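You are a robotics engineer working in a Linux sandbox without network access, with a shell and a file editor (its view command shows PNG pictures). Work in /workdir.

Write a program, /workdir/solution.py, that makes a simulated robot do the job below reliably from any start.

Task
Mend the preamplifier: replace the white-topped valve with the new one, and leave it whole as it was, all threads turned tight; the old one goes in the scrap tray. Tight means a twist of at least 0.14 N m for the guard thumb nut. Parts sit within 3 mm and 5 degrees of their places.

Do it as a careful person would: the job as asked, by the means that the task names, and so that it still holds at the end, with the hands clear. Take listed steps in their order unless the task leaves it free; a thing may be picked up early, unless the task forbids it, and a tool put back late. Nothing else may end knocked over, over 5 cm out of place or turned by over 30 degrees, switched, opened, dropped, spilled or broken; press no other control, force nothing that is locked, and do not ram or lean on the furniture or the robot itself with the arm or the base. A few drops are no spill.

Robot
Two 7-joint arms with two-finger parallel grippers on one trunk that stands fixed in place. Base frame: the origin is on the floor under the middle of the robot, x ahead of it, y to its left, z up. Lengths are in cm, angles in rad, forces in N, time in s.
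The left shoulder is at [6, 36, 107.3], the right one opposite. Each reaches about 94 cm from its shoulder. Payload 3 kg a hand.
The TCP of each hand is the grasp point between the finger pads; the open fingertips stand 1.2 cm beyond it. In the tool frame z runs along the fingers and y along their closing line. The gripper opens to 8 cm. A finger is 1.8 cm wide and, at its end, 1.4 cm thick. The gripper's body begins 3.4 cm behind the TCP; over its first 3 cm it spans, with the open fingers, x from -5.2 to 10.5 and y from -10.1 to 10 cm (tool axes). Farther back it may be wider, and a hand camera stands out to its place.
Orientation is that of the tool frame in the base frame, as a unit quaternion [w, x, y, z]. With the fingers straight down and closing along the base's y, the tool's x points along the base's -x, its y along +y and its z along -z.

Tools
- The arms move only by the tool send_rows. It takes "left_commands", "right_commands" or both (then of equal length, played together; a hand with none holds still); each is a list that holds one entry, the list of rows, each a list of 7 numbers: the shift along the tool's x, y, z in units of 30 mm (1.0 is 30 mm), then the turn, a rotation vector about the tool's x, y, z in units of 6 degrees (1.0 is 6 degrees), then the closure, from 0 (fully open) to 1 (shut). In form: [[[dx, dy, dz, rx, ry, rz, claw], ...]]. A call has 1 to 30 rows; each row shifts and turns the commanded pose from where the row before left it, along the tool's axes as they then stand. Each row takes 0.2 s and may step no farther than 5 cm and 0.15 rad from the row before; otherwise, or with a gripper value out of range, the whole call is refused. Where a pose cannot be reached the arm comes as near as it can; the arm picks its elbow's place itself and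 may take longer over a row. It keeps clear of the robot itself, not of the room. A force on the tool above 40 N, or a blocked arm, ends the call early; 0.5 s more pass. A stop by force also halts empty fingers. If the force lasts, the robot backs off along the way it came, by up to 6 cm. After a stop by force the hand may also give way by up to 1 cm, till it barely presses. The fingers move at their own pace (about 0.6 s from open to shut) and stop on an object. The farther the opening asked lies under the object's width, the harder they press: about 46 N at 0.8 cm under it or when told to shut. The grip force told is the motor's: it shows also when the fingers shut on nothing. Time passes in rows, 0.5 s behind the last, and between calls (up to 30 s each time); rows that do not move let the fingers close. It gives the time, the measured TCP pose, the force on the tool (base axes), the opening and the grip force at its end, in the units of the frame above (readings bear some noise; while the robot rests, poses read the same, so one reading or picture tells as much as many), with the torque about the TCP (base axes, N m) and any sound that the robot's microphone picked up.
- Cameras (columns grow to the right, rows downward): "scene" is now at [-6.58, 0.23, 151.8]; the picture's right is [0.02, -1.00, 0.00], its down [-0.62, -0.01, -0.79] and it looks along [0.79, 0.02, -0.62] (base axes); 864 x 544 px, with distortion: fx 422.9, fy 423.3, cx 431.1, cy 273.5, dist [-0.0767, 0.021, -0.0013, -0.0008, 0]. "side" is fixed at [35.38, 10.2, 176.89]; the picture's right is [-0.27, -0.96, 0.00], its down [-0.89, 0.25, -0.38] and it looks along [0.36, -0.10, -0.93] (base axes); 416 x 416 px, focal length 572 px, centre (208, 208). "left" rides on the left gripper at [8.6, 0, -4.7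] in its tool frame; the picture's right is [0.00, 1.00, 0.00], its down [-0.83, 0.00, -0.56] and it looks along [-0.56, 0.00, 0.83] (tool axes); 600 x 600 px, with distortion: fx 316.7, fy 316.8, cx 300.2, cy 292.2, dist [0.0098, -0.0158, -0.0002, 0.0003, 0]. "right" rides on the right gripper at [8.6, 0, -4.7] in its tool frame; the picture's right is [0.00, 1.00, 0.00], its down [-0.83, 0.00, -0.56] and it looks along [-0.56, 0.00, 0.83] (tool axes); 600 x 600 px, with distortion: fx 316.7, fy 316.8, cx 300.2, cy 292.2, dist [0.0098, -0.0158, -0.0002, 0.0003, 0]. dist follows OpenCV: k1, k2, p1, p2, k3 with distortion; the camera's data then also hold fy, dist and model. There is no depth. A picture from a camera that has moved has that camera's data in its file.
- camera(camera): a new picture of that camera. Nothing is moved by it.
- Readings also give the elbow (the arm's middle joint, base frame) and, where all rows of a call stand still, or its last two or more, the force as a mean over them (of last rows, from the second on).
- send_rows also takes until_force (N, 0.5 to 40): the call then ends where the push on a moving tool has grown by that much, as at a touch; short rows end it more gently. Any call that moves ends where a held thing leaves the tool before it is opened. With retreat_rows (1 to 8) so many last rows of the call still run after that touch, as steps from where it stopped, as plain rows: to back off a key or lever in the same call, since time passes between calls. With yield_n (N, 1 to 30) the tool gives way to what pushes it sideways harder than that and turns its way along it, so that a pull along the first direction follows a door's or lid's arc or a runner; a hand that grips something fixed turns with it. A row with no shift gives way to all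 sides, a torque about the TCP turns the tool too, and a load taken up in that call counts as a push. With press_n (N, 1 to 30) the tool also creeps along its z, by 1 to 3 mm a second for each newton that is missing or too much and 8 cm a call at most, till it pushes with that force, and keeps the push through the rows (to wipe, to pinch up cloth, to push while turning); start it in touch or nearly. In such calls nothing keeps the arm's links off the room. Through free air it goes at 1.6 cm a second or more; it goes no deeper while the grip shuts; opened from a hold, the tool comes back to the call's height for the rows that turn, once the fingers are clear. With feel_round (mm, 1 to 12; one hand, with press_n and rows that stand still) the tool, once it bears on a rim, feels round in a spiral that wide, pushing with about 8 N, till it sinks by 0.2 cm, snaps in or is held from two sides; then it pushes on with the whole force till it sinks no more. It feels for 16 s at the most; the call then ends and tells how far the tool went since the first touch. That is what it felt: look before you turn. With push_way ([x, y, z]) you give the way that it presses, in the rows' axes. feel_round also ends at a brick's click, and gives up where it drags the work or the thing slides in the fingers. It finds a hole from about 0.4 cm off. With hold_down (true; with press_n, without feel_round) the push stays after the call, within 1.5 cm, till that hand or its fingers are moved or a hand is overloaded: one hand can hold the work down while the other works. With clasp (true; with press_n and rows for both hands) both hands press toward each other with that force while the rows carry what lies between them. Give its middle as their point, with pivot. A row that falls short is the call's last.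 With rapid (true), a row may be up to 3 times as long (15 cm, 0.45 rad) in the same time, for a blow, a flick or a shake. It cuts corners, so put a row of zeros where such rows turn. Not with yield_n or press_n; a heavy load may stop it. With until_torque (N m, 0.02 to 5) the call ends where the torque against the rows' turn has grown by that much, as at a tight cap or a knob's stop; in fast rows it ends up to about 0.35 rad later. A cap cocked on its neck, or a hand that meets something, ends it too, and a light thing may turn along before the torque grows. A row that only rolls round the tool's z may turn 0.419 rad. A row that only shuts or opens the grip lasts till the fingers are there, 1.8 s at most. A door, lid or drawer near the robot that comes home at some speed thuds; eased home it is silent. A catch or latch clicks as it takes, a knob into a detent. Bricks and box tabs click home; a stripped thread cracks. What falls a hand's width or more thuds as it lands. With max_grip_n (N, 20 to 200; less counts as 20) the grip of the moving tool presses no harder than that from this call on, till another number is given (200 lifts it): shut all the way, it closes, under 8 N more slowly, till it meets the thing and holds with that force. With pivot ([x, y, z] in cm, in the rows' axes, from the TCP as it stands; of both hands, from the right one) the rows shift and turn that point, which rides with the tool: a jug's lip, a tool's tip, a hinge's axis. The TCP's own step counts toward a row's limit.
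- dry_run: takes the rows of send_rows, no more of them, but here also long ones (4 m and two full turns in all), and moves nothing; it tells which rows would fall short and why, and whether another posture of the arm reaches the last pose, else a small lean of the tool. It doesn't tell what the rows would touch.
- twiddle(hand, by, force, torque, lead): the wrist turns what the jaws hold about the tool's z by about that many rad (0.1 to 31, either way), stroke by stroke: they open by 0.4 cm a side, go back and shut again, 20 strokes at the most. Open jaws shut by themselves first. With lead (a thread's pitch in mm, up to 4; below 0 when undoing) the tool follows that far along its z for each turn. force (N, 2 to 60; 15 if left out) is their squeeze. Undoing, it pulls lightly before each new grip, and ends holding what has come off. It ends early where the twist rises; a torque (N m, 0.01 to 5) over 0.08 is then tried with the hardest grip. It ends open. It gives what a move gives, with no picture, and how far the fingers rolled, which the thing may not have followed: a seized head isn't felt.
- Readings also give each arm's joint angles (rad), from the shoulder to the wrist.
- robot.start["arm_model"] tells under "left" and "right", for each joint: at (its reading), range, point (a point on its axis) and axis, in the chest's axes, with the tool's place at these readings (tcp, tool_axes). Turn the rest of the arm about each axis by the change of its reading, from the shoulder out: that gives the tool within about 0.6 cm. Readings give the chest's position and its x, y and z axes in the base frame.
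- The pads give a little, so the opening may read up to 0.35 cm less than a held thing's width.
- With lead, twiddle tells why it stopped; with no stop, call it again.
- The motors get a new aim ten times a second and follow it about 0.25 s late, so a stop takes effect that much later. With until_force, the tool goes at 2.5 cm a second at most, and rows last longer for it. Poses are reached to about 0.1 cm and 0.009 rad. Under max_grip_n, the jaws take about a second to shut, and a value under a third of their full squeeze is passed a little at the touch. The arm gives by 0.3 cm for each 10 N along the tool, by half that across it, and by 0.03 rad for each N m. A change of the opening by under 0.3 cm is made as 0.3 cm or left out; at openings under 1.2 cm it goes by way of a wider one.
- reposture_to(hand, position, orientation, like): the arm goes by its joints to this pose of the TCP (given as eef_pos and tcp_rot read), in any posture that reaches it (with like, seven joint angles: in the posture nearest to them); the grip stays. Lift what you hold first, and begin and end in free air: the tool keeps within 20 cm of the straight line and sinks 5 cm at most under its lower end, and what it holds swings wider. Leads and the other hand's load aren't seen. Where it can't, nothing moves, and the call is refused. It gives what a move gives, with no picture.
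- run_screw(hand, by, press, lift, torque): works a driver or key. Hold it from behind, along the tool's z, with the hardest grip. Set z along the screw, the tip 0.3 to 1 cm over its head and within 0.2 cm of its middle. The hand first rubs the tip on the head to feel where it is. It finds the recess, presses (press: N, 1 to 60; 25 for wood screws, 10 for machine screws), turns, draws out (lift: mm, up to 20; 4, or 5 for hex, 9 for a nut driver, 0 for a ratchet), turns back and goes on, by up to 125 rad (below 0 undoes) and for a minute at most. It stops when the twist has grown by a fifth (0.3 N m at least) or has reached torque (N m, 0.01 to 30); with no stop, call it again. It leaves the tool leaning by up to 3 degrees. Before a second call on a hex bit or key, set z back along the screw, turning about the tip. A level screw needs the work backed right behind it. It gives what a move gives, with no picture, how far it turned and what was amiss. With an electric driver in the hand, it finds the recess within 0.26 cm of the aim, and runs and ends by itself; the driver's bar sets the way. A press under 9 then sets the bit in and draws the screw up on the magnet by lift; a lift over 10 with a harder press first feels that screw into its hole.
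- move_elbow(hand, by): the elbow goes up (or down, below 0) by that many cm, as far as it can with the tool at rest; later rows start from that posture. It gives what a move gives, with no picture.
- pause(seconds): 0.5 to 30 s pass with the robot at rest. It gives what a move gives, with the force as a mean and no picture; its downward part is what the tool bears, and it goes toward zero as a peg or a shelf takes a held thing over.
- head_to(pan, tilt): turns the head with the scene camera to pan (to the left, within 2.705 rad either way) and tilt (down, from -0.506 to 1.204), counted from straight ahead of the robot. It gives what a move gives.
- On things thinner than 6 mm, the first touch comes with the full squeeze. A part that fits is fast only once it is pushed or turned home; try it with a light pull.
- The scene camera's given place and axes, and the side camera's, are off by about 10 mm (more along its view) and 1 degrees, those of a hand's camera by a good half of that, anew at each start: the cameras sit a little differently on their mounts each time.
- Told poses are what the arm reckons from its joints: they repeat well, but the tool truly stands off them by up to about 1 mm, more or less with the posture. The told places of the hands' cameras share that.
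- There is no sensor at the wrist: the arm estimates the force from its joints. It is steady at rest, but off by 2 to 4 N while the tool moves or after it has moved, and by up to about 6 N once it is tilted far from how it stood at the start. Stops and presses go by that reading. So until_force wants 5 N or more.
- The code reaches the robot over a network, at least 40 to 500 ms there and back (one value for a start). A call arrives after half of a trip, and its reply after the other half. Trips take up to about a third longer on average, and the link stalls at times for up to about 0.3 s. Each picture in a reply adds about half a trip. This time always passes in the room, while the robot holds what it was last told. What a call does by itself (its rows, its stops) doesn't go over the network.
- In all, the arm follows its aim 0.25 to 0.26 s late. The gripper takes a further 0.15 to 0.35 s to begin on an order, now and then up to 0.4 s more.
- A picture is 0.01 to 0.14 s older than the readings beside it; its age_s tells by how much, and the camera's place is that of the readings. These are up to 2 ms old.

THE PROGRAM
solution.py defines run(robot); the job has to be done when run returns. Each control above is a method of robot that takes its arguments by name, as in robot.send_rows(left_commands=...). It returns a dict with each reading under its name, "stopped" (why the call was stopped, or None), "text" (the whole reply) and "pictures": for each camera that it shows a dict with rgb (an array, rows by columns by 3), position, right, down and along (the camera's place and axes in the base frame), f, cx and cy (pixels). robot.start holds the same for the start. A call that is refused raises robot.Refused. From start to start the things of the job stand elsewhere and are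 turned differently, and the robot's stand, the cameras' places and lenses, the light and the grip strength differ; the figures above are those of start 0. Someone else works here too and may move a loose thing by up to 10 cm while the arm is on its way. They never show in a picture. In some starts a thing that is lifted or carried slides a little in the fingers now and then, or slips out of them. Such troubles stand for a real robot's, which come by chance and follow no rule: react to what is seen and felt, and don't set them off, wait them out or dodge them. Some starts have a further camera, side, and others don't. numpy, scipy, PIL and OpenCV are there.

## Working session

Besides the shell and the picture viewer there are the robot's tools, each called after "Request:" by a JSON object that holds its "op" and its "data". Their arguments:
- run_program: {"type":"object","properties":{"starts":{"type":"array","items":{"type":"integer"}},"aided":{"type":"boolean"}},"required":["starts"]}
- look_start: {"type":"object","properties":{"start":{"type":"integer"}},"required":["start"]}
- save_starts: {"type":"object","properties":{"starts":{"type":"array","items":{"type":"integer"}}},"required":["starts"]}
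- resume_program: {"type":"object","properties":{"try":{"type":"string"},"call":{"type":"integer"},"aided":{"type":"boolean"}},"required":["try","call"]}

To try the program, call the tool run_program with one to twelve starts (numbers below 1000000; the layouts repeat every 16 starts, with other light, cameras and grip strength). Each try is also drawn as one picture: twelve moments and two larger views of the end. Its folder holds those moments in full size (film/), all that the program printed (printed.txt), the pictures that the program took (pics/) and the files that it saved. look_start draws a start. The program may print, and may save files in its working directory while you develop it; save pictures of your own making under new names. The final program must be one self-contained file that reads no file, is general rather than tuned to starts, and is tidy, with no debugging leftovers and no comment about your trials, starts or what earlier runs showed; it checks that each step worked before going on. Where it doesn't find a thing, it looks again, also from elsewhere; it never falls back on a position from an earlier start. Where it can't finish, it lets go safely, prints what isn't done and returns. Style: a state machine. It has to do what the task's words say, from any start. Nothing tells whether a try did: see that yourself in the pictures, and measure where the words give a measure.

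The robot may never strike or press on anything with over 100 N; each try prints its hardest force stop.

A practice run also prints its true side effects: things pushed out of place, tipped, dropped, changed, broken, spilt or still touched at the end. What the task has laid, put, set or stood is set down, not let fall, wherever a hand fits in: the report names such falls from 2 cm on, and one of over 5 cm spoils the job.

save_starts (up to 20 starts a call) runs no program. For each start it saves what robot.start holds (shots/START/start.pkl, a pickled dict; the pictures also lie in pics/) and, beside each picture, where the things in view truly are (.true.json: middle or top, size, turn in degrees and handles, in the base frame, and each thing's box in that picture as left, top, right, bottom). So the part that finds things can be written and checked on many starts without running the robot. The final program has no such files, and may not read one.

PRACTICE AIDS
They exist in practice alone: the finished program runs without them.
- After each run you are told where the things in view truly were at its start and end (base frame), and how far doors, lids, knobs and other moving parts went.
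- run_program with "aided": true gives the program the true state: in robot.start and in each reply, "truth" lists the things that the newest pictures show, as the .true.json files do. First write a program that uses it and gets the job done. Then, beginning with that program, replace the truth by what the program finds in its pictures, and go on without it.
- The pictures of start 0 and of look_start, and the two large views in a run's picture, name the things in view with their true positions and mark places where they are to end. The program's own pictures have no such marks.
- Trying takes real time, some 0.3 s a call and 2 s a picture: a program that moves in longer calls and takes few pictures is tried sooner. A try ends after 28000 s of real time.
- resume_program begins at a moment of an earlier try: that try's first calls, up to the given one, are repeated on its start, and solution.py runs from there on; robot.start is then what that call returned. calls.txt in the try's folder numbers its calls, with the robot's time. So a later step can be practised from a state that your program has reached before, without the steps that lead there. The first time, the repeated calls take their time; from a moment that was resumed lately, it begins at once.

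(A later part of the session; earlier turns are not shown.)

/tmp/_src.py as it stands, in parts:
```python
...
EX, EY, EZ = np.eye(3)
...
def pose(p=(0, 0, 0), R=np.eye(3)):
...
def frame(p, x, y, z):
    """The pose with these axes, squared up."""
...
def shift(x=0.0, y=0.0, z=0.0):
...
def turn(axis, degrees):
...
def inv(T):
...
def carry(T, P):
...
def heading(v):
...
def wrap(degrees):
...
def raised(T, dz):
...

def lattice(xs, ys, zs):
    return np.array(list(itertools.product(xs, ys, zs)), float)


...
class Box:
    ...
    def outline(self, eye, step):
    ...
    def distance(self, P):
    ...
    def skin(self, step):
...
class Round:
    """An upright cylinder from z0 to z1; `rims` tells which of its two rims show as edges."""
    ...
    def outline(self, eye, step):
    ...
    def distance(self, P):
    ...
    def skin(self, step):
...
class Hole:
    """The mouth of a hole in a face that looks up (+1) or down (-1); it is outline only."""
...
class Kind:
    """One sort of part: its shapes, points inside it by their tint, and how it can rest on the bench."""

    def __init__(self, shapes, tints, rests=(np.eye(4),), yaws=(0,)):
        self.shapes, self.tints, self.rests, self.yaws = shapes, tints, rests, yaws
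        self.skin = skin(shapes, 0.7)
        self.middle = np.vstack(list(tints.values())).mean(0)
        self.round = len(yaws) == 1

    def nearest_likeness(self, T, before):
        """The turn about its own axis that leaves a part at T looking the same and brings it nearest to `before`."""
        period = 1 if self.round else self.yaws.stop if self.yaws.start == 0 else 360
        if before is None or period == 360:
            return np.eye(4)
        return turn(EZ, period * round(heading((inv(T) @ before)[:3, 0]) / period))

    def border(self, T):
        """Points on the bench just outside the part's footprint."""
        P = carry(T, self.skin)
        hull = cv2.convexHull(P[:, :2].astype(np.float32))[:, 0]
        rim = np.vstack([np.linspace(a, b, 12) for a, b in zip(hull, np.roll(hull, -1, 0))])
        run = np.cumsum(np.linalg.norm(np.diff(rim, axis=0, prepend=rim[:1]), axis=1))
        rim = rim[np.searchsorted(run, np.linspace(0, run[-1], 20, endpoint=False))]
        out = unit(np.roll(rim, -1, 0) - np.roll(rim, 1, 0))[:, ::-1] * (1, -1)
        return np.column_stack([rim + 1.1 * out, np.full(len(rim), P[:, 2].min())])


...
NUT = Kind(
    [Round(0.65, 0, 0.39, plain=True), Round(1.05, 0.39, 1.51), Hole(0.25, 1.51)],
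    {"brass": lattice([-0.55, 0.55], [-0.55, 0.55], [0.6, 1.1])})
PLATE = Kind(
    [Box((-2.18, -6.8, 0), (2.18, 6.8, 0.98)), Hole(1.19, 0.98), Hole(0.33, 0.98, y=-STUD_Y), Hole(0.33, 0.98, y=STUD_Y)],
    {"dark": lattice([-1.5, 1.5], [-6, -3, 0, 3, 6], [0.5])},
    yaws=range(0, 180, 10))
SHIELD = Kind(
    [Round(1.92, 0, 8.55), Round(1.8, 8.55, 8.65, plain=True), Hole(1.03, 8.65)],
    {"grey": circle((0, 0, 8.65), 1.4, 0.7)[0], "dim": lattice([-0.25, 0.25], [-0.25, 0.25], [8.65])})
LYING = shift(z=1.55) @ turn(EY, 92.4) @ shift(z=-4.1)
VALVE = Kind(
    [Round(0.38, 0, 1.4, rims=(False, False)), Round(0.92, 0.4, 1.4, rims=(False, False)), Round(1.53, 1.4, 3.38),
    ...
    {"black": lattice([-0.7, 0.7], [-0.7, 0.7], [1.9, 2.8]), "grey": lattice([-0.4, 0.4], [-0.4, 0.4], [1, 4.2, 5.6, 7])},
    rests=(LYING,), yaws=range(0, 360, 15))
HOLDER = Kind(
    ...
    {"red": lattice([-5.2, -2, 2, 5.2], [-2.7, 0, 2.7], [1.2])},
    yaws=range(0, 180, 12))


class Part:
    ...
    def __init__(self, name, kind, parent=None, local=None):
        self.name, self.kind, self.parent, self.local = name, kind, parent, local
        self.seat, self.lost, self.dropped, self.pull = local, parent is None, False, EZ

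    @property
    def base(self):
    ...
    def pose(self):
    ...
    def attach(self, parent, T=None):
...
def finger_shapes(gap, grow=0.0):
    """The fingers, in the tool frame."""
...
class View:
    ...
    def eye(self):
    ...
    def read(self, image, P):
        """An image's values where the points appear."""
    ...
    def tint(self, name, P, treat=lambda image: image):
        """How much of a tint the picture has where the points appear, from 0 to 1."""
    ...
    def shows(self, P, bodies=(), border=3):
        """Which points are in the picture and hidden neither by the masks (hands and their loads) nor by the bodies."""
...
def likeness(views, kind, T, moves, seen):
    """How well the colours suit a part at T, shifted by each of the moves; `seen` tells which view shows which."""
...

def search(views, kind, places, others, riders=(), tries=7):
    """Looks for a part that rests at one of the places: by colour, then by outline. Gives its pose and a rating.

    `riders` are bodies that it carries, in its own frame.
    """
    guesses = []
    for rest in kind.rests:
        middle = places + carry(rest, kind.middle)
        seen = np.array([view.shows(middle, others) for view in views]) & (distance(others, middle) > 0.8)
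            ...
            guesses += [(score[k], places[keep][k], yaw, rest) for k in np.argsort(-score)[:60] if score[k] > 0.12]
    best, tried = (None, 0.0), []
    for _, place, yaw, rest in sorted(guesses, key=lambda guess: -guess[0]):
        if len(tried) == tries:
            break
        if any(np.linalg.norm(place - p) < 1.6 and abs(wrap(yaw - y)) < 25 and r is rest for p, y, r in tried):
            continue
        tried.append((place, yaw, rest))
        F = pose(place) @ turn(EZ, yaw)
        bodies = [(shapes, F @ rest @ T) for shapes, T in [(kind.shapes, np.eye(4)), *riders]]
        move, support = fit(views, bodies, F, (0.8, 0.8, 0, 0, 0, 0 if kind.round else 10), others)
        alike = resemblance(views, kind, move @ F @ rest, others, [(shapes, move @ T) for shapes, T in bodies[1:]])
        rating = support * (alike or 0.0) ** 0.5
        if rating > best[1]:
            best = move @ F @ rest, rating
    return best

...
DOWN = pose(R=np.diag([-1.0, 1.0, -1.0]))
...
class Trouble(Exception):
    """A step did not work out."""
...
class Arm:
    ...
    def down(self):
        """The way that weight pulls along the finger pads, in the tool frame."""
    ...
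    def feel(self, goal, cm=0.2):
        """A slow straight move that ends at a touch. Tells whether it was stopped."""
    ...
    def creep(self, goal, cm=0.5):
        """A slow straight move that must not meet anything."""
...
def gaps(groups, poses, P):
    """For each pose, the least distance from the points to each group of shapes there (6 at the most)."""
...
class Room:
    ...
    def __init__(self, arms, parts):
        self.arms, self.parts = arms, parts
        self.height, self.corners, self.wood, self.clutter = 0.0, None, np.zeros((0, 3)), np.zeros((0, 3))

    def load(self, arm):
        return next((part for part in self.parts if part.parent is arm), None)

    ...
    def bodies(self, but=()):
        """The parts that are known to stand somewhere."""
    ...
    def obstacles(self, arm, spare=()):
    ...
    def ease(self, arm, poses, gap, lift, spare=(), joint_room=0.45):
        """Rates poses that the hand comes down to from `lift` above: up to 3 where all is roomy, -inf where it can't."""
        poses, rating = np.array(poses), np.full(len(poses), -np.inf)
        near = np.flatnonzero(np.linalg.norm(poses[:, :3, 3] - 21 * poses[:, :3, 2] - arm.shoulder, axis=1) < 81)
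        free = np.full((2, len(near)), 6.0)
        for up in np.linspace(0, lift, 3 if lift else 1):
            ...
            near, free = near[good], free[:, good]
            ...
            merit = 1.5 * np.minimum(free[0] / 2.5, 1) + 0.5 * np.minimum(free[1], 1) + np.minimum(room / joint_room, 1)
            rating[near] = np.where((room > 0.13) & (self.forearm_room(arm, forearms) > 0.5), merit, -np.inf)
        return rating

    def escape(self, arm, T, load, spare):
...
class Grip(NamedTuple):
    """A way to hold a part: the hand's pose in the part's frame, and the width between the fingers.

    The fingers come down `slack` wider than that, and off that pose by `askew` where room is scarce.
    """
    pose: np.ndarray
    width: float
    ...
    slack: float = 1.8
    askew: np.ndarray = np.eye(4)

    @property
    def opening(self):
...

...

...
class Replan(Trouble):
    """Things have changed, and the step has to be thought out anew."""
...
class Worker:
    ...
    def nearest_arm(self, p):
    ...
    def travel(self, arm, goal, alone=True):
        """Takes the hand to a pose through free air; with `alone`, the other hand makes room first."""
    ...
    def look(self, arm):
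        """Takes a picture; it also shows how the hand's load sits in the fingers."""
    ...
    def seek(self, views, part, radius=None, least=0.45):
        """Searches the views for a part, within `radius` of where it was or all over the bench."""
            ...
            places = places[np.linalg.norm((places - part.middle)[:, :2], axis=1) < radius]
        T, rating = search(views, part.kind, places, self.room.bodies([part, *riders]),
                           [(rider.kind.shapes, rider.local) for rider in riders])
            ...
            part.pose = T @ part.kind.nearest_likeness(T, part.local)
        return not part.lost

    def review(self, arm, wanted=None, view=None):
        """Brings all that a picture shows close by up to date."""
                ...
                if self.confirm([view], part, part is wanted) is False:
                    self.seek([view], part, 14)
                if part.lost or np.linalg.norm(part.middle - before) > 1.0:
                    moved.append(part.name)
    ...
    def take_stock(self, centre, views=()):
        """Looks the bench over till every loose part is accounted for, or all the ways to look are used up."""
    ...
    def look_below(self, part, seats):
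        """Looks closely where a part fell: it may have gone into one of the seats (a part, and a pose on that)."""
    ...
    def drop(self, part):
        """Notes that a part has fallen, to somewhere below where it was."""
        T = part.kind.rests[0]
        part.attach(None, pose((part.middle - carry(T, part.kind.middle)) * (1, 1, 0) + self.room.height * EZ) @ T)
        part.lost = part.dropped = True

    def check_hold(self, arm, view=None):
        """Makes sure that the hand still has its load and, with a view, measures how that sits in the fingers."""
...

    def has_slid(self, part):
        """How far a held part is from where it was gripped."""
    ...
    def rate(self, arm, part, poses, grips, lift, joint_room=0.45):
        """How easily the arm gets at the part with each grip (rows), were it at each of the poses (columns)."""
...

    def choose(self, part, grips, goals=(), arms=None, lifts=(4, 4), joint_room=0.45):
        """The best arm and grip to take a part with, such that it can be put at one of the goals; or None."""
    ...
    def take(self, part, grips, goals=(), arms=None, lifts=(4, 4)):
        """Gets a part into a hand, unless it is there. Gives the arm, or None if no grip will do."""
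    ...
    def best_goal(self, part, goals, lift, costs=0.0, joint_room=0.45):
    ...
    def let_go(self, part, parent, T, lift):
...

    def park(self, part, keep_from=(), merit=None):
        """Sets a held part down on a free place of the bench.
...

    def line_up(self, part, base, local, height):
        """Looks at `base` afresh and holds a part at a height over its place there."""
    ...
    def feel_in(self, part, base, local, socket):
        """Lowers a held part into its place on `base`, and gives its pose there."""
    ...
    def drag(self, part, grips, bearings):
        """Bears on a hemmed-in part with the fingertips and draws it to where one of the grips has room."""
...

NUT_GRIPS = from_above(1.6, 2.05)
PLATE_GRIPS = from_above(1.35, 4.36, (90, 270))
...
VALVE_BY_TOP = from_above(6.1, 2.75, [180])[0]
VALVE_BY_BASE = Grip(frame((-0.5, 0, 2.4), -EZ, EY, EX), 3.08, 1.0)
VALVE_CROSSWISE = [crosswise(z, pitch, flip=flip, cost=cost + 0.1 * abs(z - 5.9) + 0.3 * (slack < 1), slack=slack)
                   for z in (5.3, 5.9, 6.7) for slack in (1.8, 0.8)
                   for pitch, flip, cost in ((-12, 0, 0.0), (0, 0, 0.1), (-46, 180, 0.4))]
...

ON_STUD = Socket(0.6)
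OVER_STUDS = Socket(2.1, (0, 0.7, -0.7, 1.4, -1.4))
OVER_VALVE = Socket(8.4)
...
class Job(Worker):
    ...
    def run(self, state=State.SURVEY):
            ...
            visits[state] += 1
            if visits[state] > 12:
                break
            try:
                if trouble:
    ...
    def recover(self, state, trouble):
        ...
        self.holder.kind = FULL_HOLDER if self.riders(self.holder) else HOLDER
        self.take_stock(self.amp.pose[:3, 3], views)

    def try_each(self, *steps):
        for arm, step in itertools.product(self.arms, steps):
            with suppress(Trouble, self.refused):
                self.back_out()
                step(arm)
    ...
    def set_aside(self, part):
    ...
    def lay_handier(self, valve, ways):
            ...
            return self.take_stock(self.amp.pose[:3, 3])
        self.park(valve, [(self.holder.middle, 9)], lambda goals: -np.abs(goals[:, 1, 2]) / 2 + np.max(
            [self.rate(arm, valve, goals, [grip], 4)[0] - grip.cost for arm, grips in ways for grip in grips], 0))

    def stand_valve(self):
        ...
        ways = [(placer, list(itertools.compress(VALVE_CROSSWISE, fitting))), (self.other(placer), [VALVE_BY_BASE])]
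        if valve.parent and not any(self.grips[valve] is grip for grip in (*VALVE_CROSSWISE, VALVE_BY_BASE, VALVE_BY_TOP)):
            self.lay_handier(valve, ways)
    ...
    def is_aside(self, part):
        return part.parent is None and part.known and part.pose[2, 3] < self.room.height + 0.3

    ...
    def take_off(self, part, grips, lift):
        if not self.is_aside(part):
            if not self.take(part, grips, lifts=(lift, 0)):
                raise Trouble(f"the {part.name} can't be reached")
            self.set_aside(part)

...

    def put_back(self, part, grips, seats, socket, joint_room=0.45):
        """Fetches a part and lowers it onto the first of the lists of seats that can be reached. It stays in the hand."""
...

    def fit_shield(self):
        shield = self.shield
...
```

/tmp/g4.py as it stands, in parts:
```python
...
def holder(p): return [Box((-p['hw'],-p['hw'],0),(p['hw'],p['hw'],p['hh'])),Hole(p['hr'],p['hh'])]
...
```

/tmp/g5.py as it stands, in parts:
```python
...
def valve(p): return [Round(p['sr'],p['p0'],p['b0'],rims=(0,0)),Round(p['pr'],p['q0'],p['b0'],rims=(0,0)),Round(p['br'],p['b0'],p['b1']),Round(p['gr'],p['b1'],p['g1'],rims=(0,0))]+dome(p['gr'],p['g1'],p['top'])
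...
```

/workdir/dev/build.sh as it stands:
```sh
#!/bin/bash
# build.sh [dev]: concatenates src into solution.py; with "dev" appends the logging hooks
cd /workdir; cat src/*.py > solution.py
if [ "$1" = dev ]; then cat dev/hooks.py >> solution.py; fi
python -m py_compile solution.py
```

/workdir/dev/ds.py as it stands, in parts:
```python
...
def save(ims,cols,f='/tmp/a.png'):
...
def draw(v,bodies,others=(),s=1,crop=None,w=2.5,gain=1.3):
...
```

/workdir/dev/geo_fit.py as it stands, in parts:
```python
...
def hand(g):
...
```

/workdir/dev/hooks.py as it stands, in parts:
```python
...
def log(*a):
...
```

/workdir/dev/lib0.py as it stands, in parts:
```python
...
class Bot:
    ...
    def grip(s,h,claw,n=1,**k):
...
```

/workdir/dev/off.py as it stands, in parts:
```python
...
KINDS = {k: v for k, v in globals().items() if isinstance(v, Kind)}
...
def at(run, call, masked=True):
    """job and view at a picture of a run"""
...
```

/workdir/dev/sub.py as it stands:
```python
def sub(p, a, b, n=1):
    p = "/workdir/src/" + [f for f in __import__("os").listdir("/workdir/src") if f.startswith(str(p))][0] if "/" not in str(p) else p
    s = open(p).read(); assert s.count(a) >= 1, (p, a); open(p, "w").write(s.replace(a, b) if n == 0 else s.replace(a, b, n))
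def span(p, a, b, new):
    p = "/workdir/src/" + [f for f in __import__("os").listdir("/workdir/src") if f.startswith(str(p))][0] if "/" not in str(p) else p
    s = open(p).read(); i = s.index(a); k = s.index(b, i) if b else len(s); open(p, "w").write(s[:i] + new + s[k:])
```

```bash
cd /workdir; cat > /tmp/e.py <<'E'
exec(open("/workdir/dev/sub.py").read())
# ---- parts
sub(15, '''"""One sort of part: its shapes, points inside it by their tint, and how it can rest on the bench."""

    def __init__(self, shapes, tints, rests=(np.eye(4),), yaws=(0,)):
        self.shapes, self.tints, self.rests, self.yaws = shapes, tints, rests, yaws''',
'''"""One sort of part: its shapes, points inside it by their tint, how it rests on the bench, and the yaws to look for."""

    def __init__(self, shapes, tints, rest=np.eye(4), yaws=(0,)):
        self.shapes, self.tints, self.rest, self.yaws = shapes, tints, rest, yaws''')
sub(15, '''Round(1.05, 0.39, 1.51), Hole(0.25, 1.51)],
    {"brass": lattice([-0.55, 0.55], [-0.55, 0.55], [0.6, 1.1])})
''', '''Round(1.05, 0.39, 1.51), Hole(0.25, 1.51),
     Hole(0.65, 0, facing=-1), Hole(0.25, 0, facing=-1)],
    {"brass": lattice([-0.55, 0.55], [-0.55, 0.55], [0.6, 1.1])})
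LYING_NUT = Kind(NUT.shapes, NUT.tints, shift(z=1.05) @ turn(EY, 90) @ shift(z=-0.85), range(0, 360, 30))
UPTURNED_NUT = Kind(NUT.shapes, NUT.tints, shift(z=1.51) @ turn(EY, 180))
''')
sub(15, '''LYING = shift(z=1.55) @ turn(EY, 92.4) @ shift(z=-4.1)
''', '''LYING_SHIELD = Kind(
    SHIELD.shapes,
    {"grey": lattice([-0.9, 0.9], [-0.9, 0.9], [0.8, 3, 5.5, 7.8])},
    shift(z=1.92) @ turn(EY, 90) @ shift(z=-4.3), range(0, 360, 15))
''')
sub(15, 'rests=(LYING,), yaws=range(0, 360, 15))', 'shift(z=1.55) @ turn(EY, 92.4) @ shift(z=-4.1), range(0, 360, 15))')
sub(15, '''    yaws=range(0, 180, 12))
''', '''    yaws=range(0, 180, 12))
TUMBLED = {NUT: (LYING_NUT, UPTURNED_NUT), SHIELD: (LYING_SHIELD,)}
''')
sub(15, '''        self.seat, self.lost, self.dropped, self.pull = local, parent is None, False, EZ
''', '''        self.seat, self.lost, self.dropped, self.pull = local, parent is None, False, EZ
        self.kinds = (kind, *TUMBLED.get(kind, ()))
''')
# ---- vision
span(20, 'def search(', '        F = pose(place) @ turn(EZ, yaw)', '''def search(views, kind, places, others, riders=(), tries=10):
    """Looks for a part that rests at one of the places: by colour, then by outline. Gives its pose and a rating.

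    `riders` are bodies that it carries, in its own frame.
    """
    rest, guesses, best, tried = kind.rest, [], (None, 0.0), []
    middle = places + carry(rest, kind.middle)
    seen = np.array([view.shows(middle, others) for view in views]) & (distance(others, middle) > 0.8)
    near = [view.tint(next(iter(kind.tints)), middle, lambda image: cv2.blur(image, (25, 25))) for view in views]
    keep = (near * seen).sum(0) > 0.06 * seen.sum(0)
    for yaw in kind.yaws if keep.any() else ():
        score = likeness(views, kind, turn(EZ, yaw) @ rest, places[keep], seen[:, keep])
        guesses += [(score[k], places[keep][k], yaw) for k in np.argsort(-score)[:60] if score[k] > 0.12]
    for _, place, yaw in sorted(guesses, key=lambda guess: -guess[0]):
        if len(tried) == tries:
            break
        if any(np.linalg.norm(place - p) < 1.6 and abs(wrap(yaw - y)) < 25 for p, y in tried):
            continue
        tried.append((place, yaw))
''')
sub(20, 'riders=(), tries=10):', 'riders=(), tries=7):')
# ---- room
sub(40, '''np.zeros((0, 3)), np.zeros((0, 3))

    def load''', '''np.zeros((0, 3)), np.zeros((0, 3))
        self.whim, self.dice = 0.0, np.random.default_rng(0)

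    def load''')
sub(40, '''        """Rates poses that the hand comes down to from `lift` above: up to 3 where all is roomy, -inf where it can't."""''',
'''        """Rates poses that the hand comes down to from `lift` above: up to 3 where all is roomy, -inf where it can't.

        `whim` blurs the ratings, so that a step that keeps failing is tried in other ways.
        """''')
sub(40, '''merit, -np.inf)
        return rating
''', '''merit, -np.inf)
        return rating + self.whim * self.dice.uniform(-1, 1, len(rating))
''')
# ---- skills
sub(50, '''where room is scarce.
    """''', '''where room is scarce.
    A grip that turns a part over tells as `rest` how it sets the part down.
    """''')
sub(50, '''    askew: np.ndarray = np.eye(4)
''', '''    askew: np.ndarray = np.eye(4)
    rest: np.ndarray = None
''')
span(50, '        T, rating = search(views, part.kind', '        return not part.lost', '''        others, carried = self.room.bodies([part, *riders]), [(rider.kind.shapes, rider.local) for rider in riders]
        finds = [(kind, *search(views, kind, places, others, carried, 12 if part.dropped else 7))
                 for kind in (part.kinds if part.dropped else [part.kind])]
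        kind, T, rating = max(finds, key=lambda find: find[2])
        part.lost = rating < least
        if not part.lost:
            part.kind, part.pose = kind, T @ kind.nearest_likeness(T, part.local)
''')
span(50, '''        T = part.kind.rests[0]''', '        part.lost = part.dropped = True', '''        spot, part.kind = part.middle, part.kinds[0]
        rest = part.kind.rest
        part.attach(None, pose((spot - carry(rest, part.kind.middle)) * (1, 1, 0) + self.room.height * EZ) @ rest)
''')
span(50, '    def park(', '    def line_up(', '''    def free_place(self, part, rest, keep_from, merit):
        """The best pose at which to set a held part down on the bench, or None."""
        arm, places = part.parent, self.room.places(2.0, 2.5)
        places = places[np.linalg.norm(places - arm.shoulder, axis=1) < 88]
        goals = np.concatenate([pose(places) @ turn(EZ, yaw) @ rest for yaw in range(0, 360, 30)])
        free = gaps([(part.kind.shapes, np.eye(4))], goals, self.room.obstacles(arm, self.arms))[0]
        corners = goals[:, None, :3, :3] @ skin(part.kind.shapes, 20)[..., None]
        inset = self.room.inset(corners[..., 0] + goals[:, None, :3, 3]).min(1)
        costs = (0.015 * np.linalg.norm(goals[:, :3, 3] - part.middle, axis=1) - np.minimum(free, 4) / 2 - np.minimum(inset, 4.5) / 3
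                 + sum(np.maximum(0, room - np.linalg.norm((goals[:, :3, 3] - p)[:, :2], axis=1)) / 3 for p, room in keep_from))
        order = [k for k in np.argsort(costs) if free[k] > 1.0 and inset[k] > 0.8]
        for first in range(0, len(order), 400):
            some = order[first:first + 400]
            goal = self.best_goal(part, raised(goals[some], 0.15), 4, costs[some] - (merit(goals[some]) if merit else 0))
            if goal is not None:
                return raised(goal, -0.15)
        return None

    def park(self, part, keep_from=(), merit=None):
        """Sets a held part down on a free place of the bench.

        `keep_from` lists points with the room that they need, and `merit` rates poses for what is to come.
        """
        arm, rest = part.parent, self.grips[part].rest
        goal = None if rest is None else self.free_place(part, resting(rest, part.kind.skin), keep_from, None)
        turned = goal is not None
        if not turned:
            goal = self.free_place(part, part.kind.rest, keep_from, merit)
        if goal is None:
            raise Trouble(f"there is no room to set the {part.name} down")
        self.travel(arm, raised(goal @ inv(part.local), 4))
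        view = self.review(arm)
        under = np.vstack([part.kind.border(goal), carry(goal, part.kind.skin) * (1, 1, 0) + self.room.height * EZ])
        under = under[view.shows(under, self.room.bodies())]
        if len(under) > 10 and view.tint("wood", under, lambda image: cv2.dilate(image, np.ones((13, 13)))).mean() < 0.8:
            raise Trouble(f"the place for the {part.name} is not free")
        self.way_out = arm, arm.pose[:3, 3]
        arm.creep(raised(goal @ inv(part.local), 0.7))
        self.set_down(part, goal)
        self.let_go(part, None, pose((part.pose[:3, 3] - goal[:3, 3]) * (1, 1, 0)) @ goal, 4)
        if turned:
            self.drop(part)

    def set_down(self, part, goal):
        arm = part.parent
        for _ in range(3):
            touched = arm.feel(raised(goal @ inv(part.local), -0.6), 0.15)
            self.check_hold(arm)
            if not touched or part.pose[2, 3] - goal[2, 3] < 0.3:
                return
            self.look(arm)
        raise Trouble(f"the {part.name} does not come down to its place")

''')
sub(10, '''def lattice(''', '''def resting(T, P):
    """The pose raised or lowered till the lowest of the points that it carries is at height 0."""
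    return raised(T, -carry(T, P)[:, 2].min())


def lattice(''')
sub(50, '''    def has_slid(self, part):''', '''    def holds(self, part, grips):
        """Whether a part is in a hand by one of the grips."""
        return part.parent in self.arms and any(self.grips[part] is grip for grip in grips)

    def has_slid(self, part):''')
# ---- job
sub(60, '''NUT_GRIPS = ''', '''def aslant(kind, width, points, yaws, leans=(-20, 0, 20, 35, 50)):
    """Grips at points of a part as it rests, with the hand upright or leaning and the fingertips just off the bench."""
    grips, tips = [], skin(finger_shapes(0), 9)
    for point, yaw, lean in itertools.product(points, yaws, leans):
        T = pose(point) @ turn(EZ, yaw) @ turn(EY, lean) @ DOWN @ shift(z=-0.6)
        T = inv(kind.rest) @ raised(T, max(0, 0.15 - carry(T, tips)[:, 2].min()))
        cost = abs(lean) / 100 + np.linalg.norm(point[:2]) / 15
        grips += [Grip(T, width, cost), Grip(T, width, cost + 0.5, 0.8)]
    return grips


def upending(z, width, spin, lie, taking, putting):
    """A grip across a round part that has toppled by `lie` degrees. The hand takes it at one lean and sets it down at
    another, which turns it by about a quarter; it settles by itself for what is left of that."""
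    T = shift(z=z) @ turn(EZ, spin) @ turn(EY, taking - lie) @ DOWN @ shift(0.2, 0, -0.66)
    return Grip(T, width, rest=turn(EY, lie + putting - taking) @ turn(EZ, -spin) @ shift(z=-z))


NUT_GRIPS = ''')
sub(60, '''
ON_STUD = ''', '''PLATE_BEARINGS = [Grip(shift(0, y, 2.18) @ turn(EZ, yaw) @ DOWN, 1.4, abs(y) / 10)
                  for y in (0, -2.5, 2.5, -5, 5) for yaw in range(0, 360, 30)]
ASLANT = {NUT: aslant(NUT, 2.05, [(0, 0, 1)], range(0, 360, 20)),
          LYING_NUT: aslant(LYING_NUT, 2.05, [(0.1, 0, 1.05)], (0, 180)),
          UPTURNED_NUT: aslant(UPTURNED_NUT, 2.05, [(0, 0, 0.6)], range(0, 360, 20)),
          PLATE: aslant(PLATE, 4.36, lattice([0], (0, -2.5, 2.5, -4.5, 4.5), [0.75]), (90, 270)),
          SHIELD: aslant(SHIELD, 3.85, [(0, 0, 7)], range(0, 360, 20), (-40, -20, 0, 20, 40, 60, 75)),
          LYING_SHIELD: aslant(LYING_SHIELD, 3.85, lattice((0, -2.5, 2.5), [0], [1.6]), (0, 180))}
UPENDING = {LYING_NUT: [upending(0.95, 2.05, 0, 90, 52, -20), upending(0.95, 2.05, 180, -90, -20, 52)],
            UPTURNED_NUT: [upending(0.5, 2.05, spin, 180, *leans) for spin in range(0, 360, 30) for leans in ((52, -20), (-20, 52))],
            LYING_SHIELD: [upending(7, 3.85, 0, 90, 46, -44), upending(7, 3.85, 180, -90, -20, 70)]}

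ON_STUD = ''')
sub(60, '''            if visits[state] > 12:
                break
''', '''            self.room.whim = 0.12 * max(0, visits[state] - 3)
            if visits[state] > 15:
                break
''')
sub(60, '''        self.take_stock(self.amp.pose[:3, 3], views)

''', '''        self.take_stock(self.amp.pose[:3, 3], views)
        for part in fallen:
            if part.dropped and part.known and len(part.kinds) > 1:
                self.seek(self.look_below(part, ()) or views, part, 3, 0.36)

''')
sub(60, '''        if valve.parent and not any(self.grips[valve] is grip for grip in (*VALVE_CROSSWISE, VALVE_BY_BASE, VALVE_BY_TOP)):''',
 '''        if valve.parent and not self.holds(valve, (*VALVE_CROSSWISE, VALVE_BY_BASE, VALVE_BY_TOP)):''')
sub(60, '''        self.park(valve, [(self.holder.middle, 9)], lambda goals: -np.abs(goals[:, 1, 2]) / 2 + np.max(
            [self.rate(arm, valve, goals, [grip], 4)[0] - grip.cost for arm, grips in ways for grip in grips], 0))
''', '''        self.park(valve, [(self.holder.middle, 9)], lambda goals: self.suit(valve, goals, ways) - np.abs(goals[:, 1, 2]) / 2)
''')
sub(50, '''    def choose(self''', '''    def suit(self, part, poses, ways):
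        """How easily a part could be taken in the best of the ways (an arm and its grips), were it at each of the poses."""
        return np.max([self.rate(arm, part, poses, [grip], 4)[0] - grip.cost for arm, grips in ways for grip in grips], 0)

    def choose(self''')
sub(60, '''part.known and part.pose[2, 3] < self.room.height + 0.3''', '''part.known and part.pose[2, 3] - part.kind.rest[2, 3] < self.room.height + 0.3''')
sub(60, '''            if not self.take(part, grips, lifts=(lift, 0)):
                raise Trouble(f"the {part.name} can't be reached")
            self.set_aside(part)''', '''            if not self.take(part, ASLANT[part.kind] if part.dropped else grips, lifts=(lift, 0)):
                raise Trouble(f"the {part.name} can't be reached")
            self.set_aside(part)''')
span(60, '    def put_back(', '    def fit_shield(', '''    def rearrange(self, part, grips):
        """Lays a part down anew, so that it can be taken by one of the grips; one that has toppled is turned over."""
        if self.take(part, UPENDING.get(part.kind, []), lifts=(3, 0)) or self.take(part, ASLANT[part.kind], lifts=(3, 0)):
            grips = UPENDING.get(part.kind, grips)
            ways = [(self.nearest_arm(self.amp.middle), grips[::1 + len(grips) // 7])]
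            self.park(part, [(self.holder.middle, 6)], lambda goals: self.suit(part, goals, ways))
        elif part is self.plate:
            self.drag(part, PLATE_GRIPS, PLATE_BEARINGS)
        else:
            raise Trouble(f"the {part.name} can't be reached")

    def put_back(self, part, grips, seats, socket, joint_room=0.45):
        """Fetches a part and lowers it onto the first of the lists of seats that can be reached. It stays in the hand."""
        for locals_ in seats if part.kind is part.kinds[0] else ():
            goals = [self.amp.pose @ local for local in locals_]
            if self.take(part, grips, goals, lifts=(4, socket.depth + 2)) and self.holds(part, grips):
                goal = self.best_goal(part, goals, socket.depth + 2, 0.0, joint_room)
                if goal is not None:
                    return self.feel_in(part, self.amp, inv(self.amp.pose) @ goal, socket)
        self.rearrange(part, grips)
        raise Replan(f"the {part.name} had to be laid down anew")

''')
E
python /tmp/e.py; export OMP_NUM_THREADS=1
cat > /tmp/t.py <<'E'
exec(open("/workdir/dev/off.py").read())
import time
vs=[at("030_start51", c)[2] for c in (233,235,238,241,244,247,251)]
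j=at("030_start51", 233)[0]; nut=j.nuts[1]; print(nut.lost, nut.dropped, nut.pose[:3,3])
for name,views in (("233+235",vs[:2]),("233",vs[:1]),("235",vs[1:2]),("far",vs[2:6]),("all",vs[:6]),("251",vs[6:])):
    places=j.room.places(.5); places=places[np.linalg.norm((places-nut.middle)[:,:2],axis=1)<18]
    t=time.process_time()
    for kind in nut.kinds:
        T,r=search(views,kind,places,j.room.bodies([nut]),(),12)
        print(name, [k for k,v in KINDS.items() if v is kind][0], f"{r:.2f}", T is not None and (carry(T,(0,0,.75)), round(heading(T[:3,2]))))
    print("  cpu",round(time.process_time()-t,1))
E
python /tmp/t.py
```

```text
True True [74.58 -1.99 79.93]
233+235 NUT 0.33 (array([72.73, -1.64, 80.68]), 0)
233+235 LYING_NUT 0.83 (array([72.83, -1.83, 80.98]), 146)
233+235 UPTURNED_NUT 0.27 (array([72.74, -1.52, 80.69]), 0)
  cpu 0.9
233 NUT 0.34 (array([72.62, -1.68, 80.68]), 0)
233 LYING_NUT 0.85 (array([72.82, -1.83, 80.98]), 145)
233 UPTURNED_NUT 0.35 (array([72.91, -1.63, 80.69]), 0)
  cpu 0.5
235 NUT 0.25 (array([72.72, -1.76, 80.68]), 0)
235 LYING_NUT 0.81 (array([72.81, -1.91, 80.98]), 146)
235 UPTURNED_NUT 0.30 (array([72.74, -1.5 , 80.69]), 0)
  cpu 0.6
far NUT 0.40 (array([72.64, -1.61, 80.68]), 0)
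far LYING_NUT 0.81 (array([72.81, -1.79, 80.98]), 146)
far UPTURNED_NUT 0.37 (array([73.02, -1.85, 80.69]), 0)
  cpu 1.5
all NUT 0.37 (array([72.67, -1.62, 80.68]), 0)
all LYING_NUT 0.82 (array([72.82, -1.82, 80.98]), 146)
all UPTURNED_NUT 0.25 (array([73.03, -1.68, 80.69]), 0)
  cpu 2.1
251 NUT 0.13 (array([73.4 , -1.6 , 80.68]), 0)
251 LYING_NUT 0.51 (array([72.37, -1.64, 80.98]), -35)
251 UPTURNED_NUT 0.19 (array([72.93, -1.3 , 80.69]), 0)
  cpu 0.5
```

```bash
cd /workdir; export OMP_NUM_THREADS=1; cat > /tmp/e.py <<'E'
exec(open("/workdir/dev/sub.py").read())
sub(50, '''                    self.seek([view], part, 14)
                if part.lost''', '''                    part.lost = part.dropped or not self.seek([view], part, 14)
                if part.lost''')
E
python /tmp/e.py
cat > /tmp/t.py <<'E'
exec(open("/workdir/dev/off.py").read())
j,arm,v=at("030_start51", 251); nut=j.nuts[1]
places=j.room.places(.5); places=places[np.linalg.norm((places-nut.middle)[:,:2],axis=1)<18]
_f=fit
def fit(views,bodies,F,*a,**k):
    r=_f(views,bodies,F,*a,**k); print(F[:2,3], round(heading(F[:3,0])), '->', (r[0]@F)[:2,3], round(heading((r[0]@F)[:3,0])), round(r[1],2)); return r
T,r=search([v],LYING_NUT,places,j.room.bodies([nut]),(),12)
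# upright nuts: which kind wins?
fit=_f
import re
n=0
for run in ("030_start44","030_start45","030_start48","030_start49","030_start52","030_start55"):
    L=open(glob.glob(f"/workdir/runs/{run}")[0]+"/log.txt").read()
    cs=sorted({int(m[1]) for m in re.finditer(r"\[(\d+) \d+s\]   measure (left|right) nut sup=0.[789]", L)})
    for c in cs[4:9:2]:
        j,arm,v=at(run,c)
        for nut in j.nuts:
            if nut.parent is None and np.linalg.norm(nut.middle-v.eye[:3,3])<30 and v.shows(nut.middle[None],j.room.bodies([nut])).all():
                places=j.room.places(.5); places=places[np.linalg.norm((places-nut.middle)[:,:2],axis=1)<3]
                print(run,c,round(np.linalg.norm(nut.middle-v.eye[:3,3])),[round(search([v],k,places,j.room.bodies([nut]),(),12)[1],2) for k in nut.kinds])
E
python /tmp/t.py
```

```text
[72.88 -1.43] -120 -> [73.31 -1.75] -127 0.17
[72.88 -1.93] 150 -> [72.63 -1.82] 146 0.46
[72.88 -1.93] -30 -> [72.45 -1.7 ] -35 0.51
[72.88 -1.43] 60 -> [72.79 -1.4 ] 65 0.24
[72.88 -1.93] 180 -> [72.86 -1.44] 179 0.17
[72.88 -1.93] 0 -> [72.87 -2.08] -9 0.19
[72.38 -1.93] 120 -> [72.75 -2.06] 126 0.29
[72.88 -1.93] 90 -> [72.6  -1.69] 86 0.3
[72.38 -1.93] -60 -> [72.63 -1.85] -52 0.29
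[72.88 -1.93] -90 -> [73.13 -1.8 ] -89 0.26
[72.38 -1.93] 30 -> [73.15 -1.28] 32 0.2
[72.38 -1.93] -150 -> [72.58 -1.58] -149 0.23
030_start44 137 17 [0.54, 0.28, 0.17]
030_start44 137 20 [0.7, 0.36, 0.29]
030_start44 181 28 [0.8, 0.24, 0.23]
030_start45 109 15 [0.86, 0.29, 0.42]
030_start48 158 28 [0.81, 0.43, 0.54]
030_start48 233 13 [0.83, 0.43, 0.37]
030_start48 259 14 [0.74, 0.37, 0.38]
030_start49 157 29 [0.85, 0.54, 0.62]
030_start49 202 28 [0.7, 0.32, 0.41]
030_start52 114 16 [0.8, 0.28, 0.47]
030_start52 168 19 [0.75, 0.35, 0.27]
030_start55 102 15 [0.68, 0.25, 0.34]
030_start55 143 26 [0.83, 0.46, 0.49]
030_start55 154 25 [0.73, 0.45, 0.48]
```

```bash
cd /workdir; export OMP_NUM_THREADS=1; cat > /tmp/t.py <<'E'
exec(open("/workdir/dev/off.py").read())
j,arm,v=at("030_start51", 251); nut=j.nuts[1]
vs=[at("030_start51", c)[2] for c in (233,235)]
places=j.room.places(.5); places=places[np.linalg.norm((places-nut.middle)[:,:2],axis=1)<5]
T,r=search(vs,LYING_NUT,places,j.room.bodies([nut]),(),12)
ims=[draw(w,[(NUT.shapes,T)],s=4,crop=110) for w in (*vs,v)]
m,s=fit([v],[(NUT.shapes,T)],pose(T[:3,3]),(.4,.4,0,0,0,3)); print(m[:3,3],s,(m@T)[:3,3]-T[:3,3])
ims.append(draw(v,[(NUT.shapes,m@T)],s=4,crop=110))
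save(ims,4)
E
python /tmp/t.py
```

```text
[-0.02  0.8   0.  ] 0.5427555441856384 [-0.05  0.03  0.  ]
```

View /tmp/a.png

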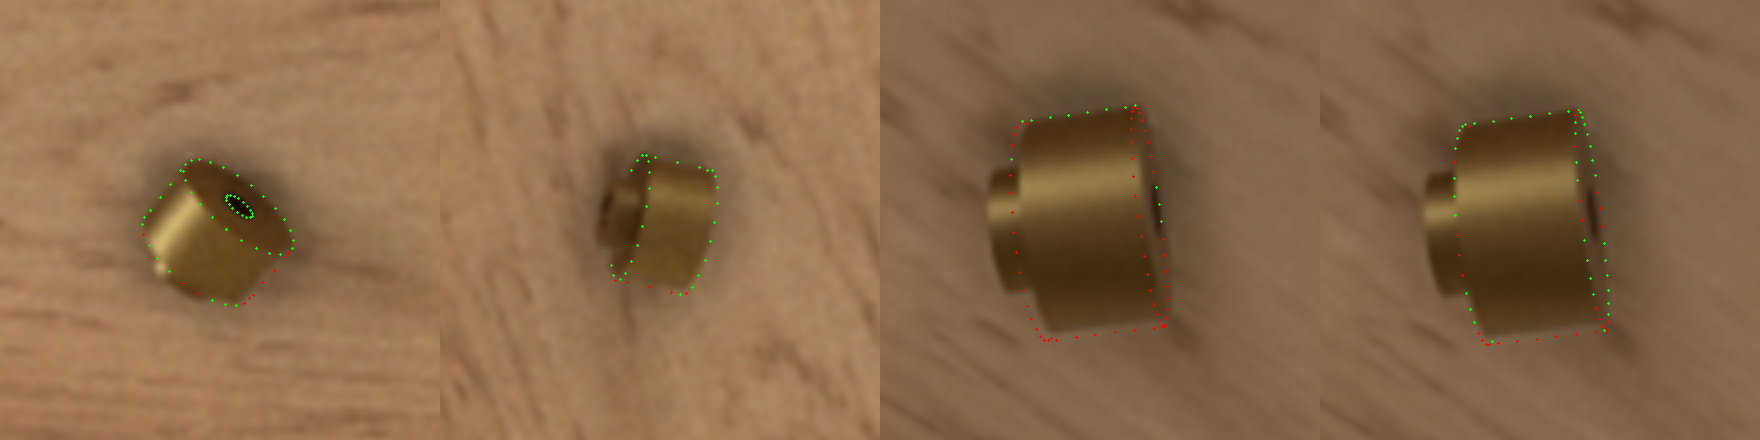

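```bash
cd /workdir; export OMP_NUM_THREADS=1; cat > /tmp/e.py <<'E'
exec(open("/workdir/dev/sub.py").read())
span(15, 'NUT = Kind(', 'PLATE = Kind(', '''NUT = Kind(
    [Round(0.65, 0, 0.39, plain=True), Round(1.05, 0.39, 1.51), Hole(0.25, 1.51)],
    {"brass": lattice([-0.55, 0.55], [-0.55, 0.55], [0.6, 1.1])})
LYING_NUT = Kind(
    [Round(0.62, 0, 0.39, rims=(True, False)), Round(1.03, 0.39, 1.51), Hole(0.25, 1.51), Hole(0.25, 0, facing=-1)],
    NUT.tints, shift(z=1.05) @ turn(EY, 90) @ shift(z=-0.85), range(0, 360, 30))
UPTURNED_NUT = Kind(LYING_NUT.shapes, NUT.tints, shift(z=1.51) @ turn(EY, 180))
''')
E
python /tmp/e.py
cat > /tmp/t.py <<'E'
exec(open("/workdir/dev/off.py").read())
vs=[at("030_start51", c)[2] for c in (233,235,238,241,244,247,251)]
j=at("030_start51", 233)[0]; nut=j.nuts[1]
for name,views in (("233+235",vs[:2]),("233",vs[:1]),("235",vs[1:2]),("far",vs[2:6]),("251",vs[6:])):
    places=j.room.places(.5); places=places[np.linalg.norm((places-nut.middle)[:,:2],axis=1)<18]
    T,r=search(views,LYING_NUT,places,j.room.bodies([nut]),(),12)
    F=pose(carry(T,(0,0,.95)))@turn(EZ,180)@pose(-carry(T,(0,0,.95)))@T
    print(name, f"{r:.2f}", carry(T,(0,0,.75)), round(heading(T[:3,2])), "reversed", round(fit(views,[(LYING_NUT.shapes,F)],pose(F[:3,3]),(.5,.5,0,0,0,8))[1],2))
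E
python /tmp/t.py; dev/build.sh dev; ls runs/030_start51/state_*; echo runs/030_start51/state_0247.pkl | sed 's#^#/workdir/#' > dev/resume.txt; sed -n 245,249p runs/030_start51/calls.txt | cut -c1-150
```

```text
233+235 0.82 [72.81 -1.85 80.98] 145 reversed 0.54
233 0.84 [72.8  -1.84 80.98] 145 reversed 0.54
235 0.78 [72.81 -1.9  80.98] 145 reversed 0.51
far 0.81 [72.81 -1.8  80.98] 146 reversed 0.54
251 0.67 [72.76 -1.81 80.98] 145 reversed 0.44
runs/030_start51/state_0000.pkl
runs/030_start51/state_0034.pkl
runs/030_start51/state_0053.pkl
runs/030_start51/state_0092.pkl
runs/030_start51/state_0107.pkl
runs/030_start51/state_0122.pkl
runs/030_start51/state_0148.pkl
runs/030_start51/state_0150.pkl
runs/030_start51/state_0179.pkl
runs/030_start51/state_0202.pkl
runs/030_start51/state_0221.pkl
runs/030_start51/state_0247.pkl
runs/030_start51/state_0268.pkl
runs/030_start51/state_0289.pkl
runs/030_start51/state_0310.pkl
runs/030_start51/state_0332.pkl
runs/030_start51/state_0354.pkl
runs/030_start51/state_0375.pkl
runs/030_start51/state_0397.pkl
runs/030_start51/state_0418.pkl
runs/030_start51/state_0440.pkl
runs/030_start51/state_0461.pkl
245 919.9 s send_rows
246 922.9 s send_rows
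247 923.2 s camera
248 925.3 s send_rows
249 928.3 s send_rows
```

Request:
{"op": "resume_program", "data": {"try": "runs/030_start51", "call": 247, "aided": true}}

```text
start 51: the program ran to its end; ended at 1473 s after 131 calls; force stops 0; side effects: none; picture: runs/031_start51/film.png
truly, at the start (base frame, cm): guard plate middle [76.1, 15.0, 93.9], turned -90.0 degrees; valve middle [74.5, 40.7, 81.5], turned -75.0 degrees; valve shield middle [76.1, 15.0, 88.8], turned -90.0 degrees; guard thumb nut middle [76.1, 20.6, 95.1], turned -90.0 degrees; guard thumb nut middle [76.1, 9.4, 95.1], turned -90.0 degrees; white-topped valve middle [76.1, 15.0, 88.7], turned -90.0 degrees; scrap tray top [80.2, -20.0, 80.4], turned -61.0 degrees; scrap tray middle [80.2, -20.0, 81.2], turned -61.0 degrees; pencil middle [97.3, -13.4, 88.9], turned -29.0 degrees; pen middle [97.6, -16.5, 87.5], turned 29.0 degrees
truly, at the end (base frame, cm): guard plate middle [76.0, 15.0, 93.9], turned -90.0 degrees; valve middle [76.0, 15.0, 88.7], turned -87.0 degrees; valve shield middle [76.0, 15.0, 88.8], turned -92.0 degrees; guard thumb nut middle [76.0, 20.6, 95.1], turned 93.0 degrees; guard thumb nut middle [76.0, 9.4, 95.1], turned -89.0 degrees; white-topped valve middle [80.2, -20.2, 81.9], turned -149.0 degrees; scrap tray top [80.2, -20.0, 80.4], turned -61.0 degrees
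truly, parts that move: top sideboard drawer slides from 0 (shut) to 308 (open) mm: 0 at the start, 0 to 0 on the way, 0 at the end; left sideboard door turns from 0 (shut) to 108 (open) degrees: 0 at the start, 0 to 0 on the way, 0 at the end
Trying to tighten the thumb nuts: not where it was: the right nut
Trying to tighten the thumb nuts: the right nut had to be laid down anew
Trying to tighten the thumb nuts: the right nut had to be laid down anew
Trying to tighten the thumb nuts: the left arm was stopped: stopped in row 10 (left hand): the held thing left the tool; the commanded pose is now the measured one
The preamplifier is mended.
```

```bash
cd /workdir; W=200 dev/lg.sh 031_start51 250 345 | grep -v "measure \(scrap\|pream\|holder\)"
```

```text
[251 932s] measure right nut sup=0.16 d=[-0.08 -0.04 0. ] ERR [-0.12 0.04 -0.32] yaw 0.0/55.0 tilt 0.0/90
[251 932s] NOT CONFIRMED right nut
[251 932s] TROUBLE TIGHTEN_NUTS: not where it was: the right nut
[256 945s] look_below right nut -> None [([76.3, 36.1, 80.7], 167.0, 0), ([72.7, -1.7, 81.0], 55.0, 90)]
[256 945s] measure left nut sup=0.98 d=[ 0. -0.1 0. ] ERR [ 0.18 -0.11 -0.02] yaw -100.2/167.0 tilt 0.0/0
[256 945s] seek right nut True [73.41 -2.29 80.98] ERR [ 0.09 -0.16 -0.02] yaw 145.0/55.0 tilt 90.0/90
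[260 952s] look_below right nut -> None [([76.3, 36.1, 80.7], 167.0, 0), ([72.7, -1.7, 81.0], 55.0, 90)]
[260 952s] seek right nut True [73.41 -2.26 80.98] ERR [ 0.1 -0.12 -0.02] yaw 144.7/55.0 tilt 90.0/90
[260 952s] STATE TIGHTEN_NUTS
[260 952s] choose right nut None
[260 952s] choose right nut ('right', array([-0.56, 0. , 0.74]), array([0.94, 0. , 0.34]))
[263 959s] measure right nut sup=0.73 d=[ 0.12 -0.02 0. ] ERR [ 0.21 -0.15 -0.02] yaw 145.5/55.0 tilt 90.0/90
[266 962s] measure right nut sup=0.71 d=[-0.01 0.01 0. ] ERR [ 0.21 -0.14 -0.02] yaw 145.6/55.0 tilt 90.0/90
[270 967s] hold right nut move=[0. 0. 0.] belief ERR [ 0.2 -0.04 0.01] yaw 55.5/55.0 tilt 90.0/90
[272 971s] hold right nut move=[0. 0. 0.] belief ERR [ 0.19 0.06 -0.02] yaw 47.5/60.0 tilt 90.0/90
[274 976s] let go right nut [75.1 -6.35 80.97] [75.1 -6.35 80.98]
[276 978s] TROUBLE TIGHTEN_NUTS: the right nut had to be laid down anew
[276 978s] STATE TIGHTEN_NUTS
[276 978s] choose right nut ('left', array([-0.55, 0. , 1.36]), array([ 0.94, -0. , -0.34]))
[281 993s] measure right nut sup=0.76 d=[-0.26 0.17 0. ] ERR [-0.1 0.1 -0.02] yaw 149.3/60.0 tilt 90.0/90
[284 996s] measure right nut sup=0.65 d=[ 0.09 -0. -0. ] ERR [-0.01 0.09 -0.02] yaw 149.3/60.0 tilt 90.0/90
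[288 1001s] hold right nut move=[0. 0. 0.] belief ERR [ 0.1 -0.03 -0.03] yaw -120.7/60.0 tilt 90.0/90
[290 1009s] hold right nut move=[0. 0. 0.] belief ERR [ 0.06 -0.07 0.03] yaw 30.2/-61.0 tilt 17.8/18
[292 1014s] let go right nut [74.06 -2.11 80.24] [74.06 -2.11 80.12]
[294 1017s] TROUBLE TIGHTEN_NUTS: the right nut had to be laid down anew
[299 1029s] look_below right nut -> None [([76.3, 36.1, 80.7], 167.0, 0), ([74.0, -2.2, 80.7], -61.0, 0)]
[299 1029s] seek right nut True [74.06 -2.24 79.93] ERR [ 0.06 -0.04 -0.02] yaw 0.0/-61.0 tilt 0.0/0
[303 1037s] look_below right nut -> None [([76.3, 36.1, 80.7], 167.0, 0), ([74.0, -2.2, 80.7], -61.0, 0)]
[303 1037s] seek right nut True [74.06 -2.23 79.93] ERR [ 0.06 -0.03 -0.02] yaw 0.0/-61.0 tilt 0.0/0
[303 1037s] STATE TIGHTEN_NUTS
[303 1037s] choose right nut ('left', array([0. , 0. , 1.6]), array([ 0., 0., -1.]))
[308 1050s] measure right nut sup=0.84 d=[-0.07 0.08 0. ] ERR [-0.01 0.05 -0.02] yaw 0.0/-61.0 tilt 0.0/0
[311 1054s] measure right nut sup=0.73 d=[ 0.01 -0.05 0. ] ERR [-0. 0. -0.02] yaw 0.0/-61.0 tilt 0.0/0
[315 1059s] hold right nut move=[0. 0. 0.] belief ERR [0.04 0.04 0.12] yaw -0.1/-62.0 tilt 0.0/0
[317 1062s] hold right nut move=[0. 0. 0.] belief ERR [-0.01 0. 0.04] yaw 0.3/-62.0 tilt 0.2/0
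[322 1069s] sink right nut True off=[-0.1 -0.08 -0.01] yaw=0.27
[329 1230s] proves_tight True
[330 1231s] choose left nut ('left', array([0. , 0. , 1.6]), array([ 0., 0., -1.]))
[333 1237s] measure left nut sup=0.85 d=[-0.06 0.15 0. ] ERR [ 0.11 0.04 -0.02] yaw -100.2/167.0 tilt 0.0/0
[336 1241s] measure left nut sup=0.83 d=[ 0. -0. 0.] ERR [ 0.12 0.04 -0.02] yaw -100.2/167.0 tilt 0.0/0
[340 1246s] hold left nut move=[0. 0. 0.] belief ERR [ 0.06 -0.03 0.1 ] yaw -100.1/166.0 tilt 0.5/0
[341 1250s] NOTE heard: thud stopped in row 10: the held thing left the tool
[341 1250s] TROUBLE TIGHTEN_NUTS: the left arm was stopped: stopped in row 10 (left hand): the held thing left the tool; the commanded pose is now the measured one
```

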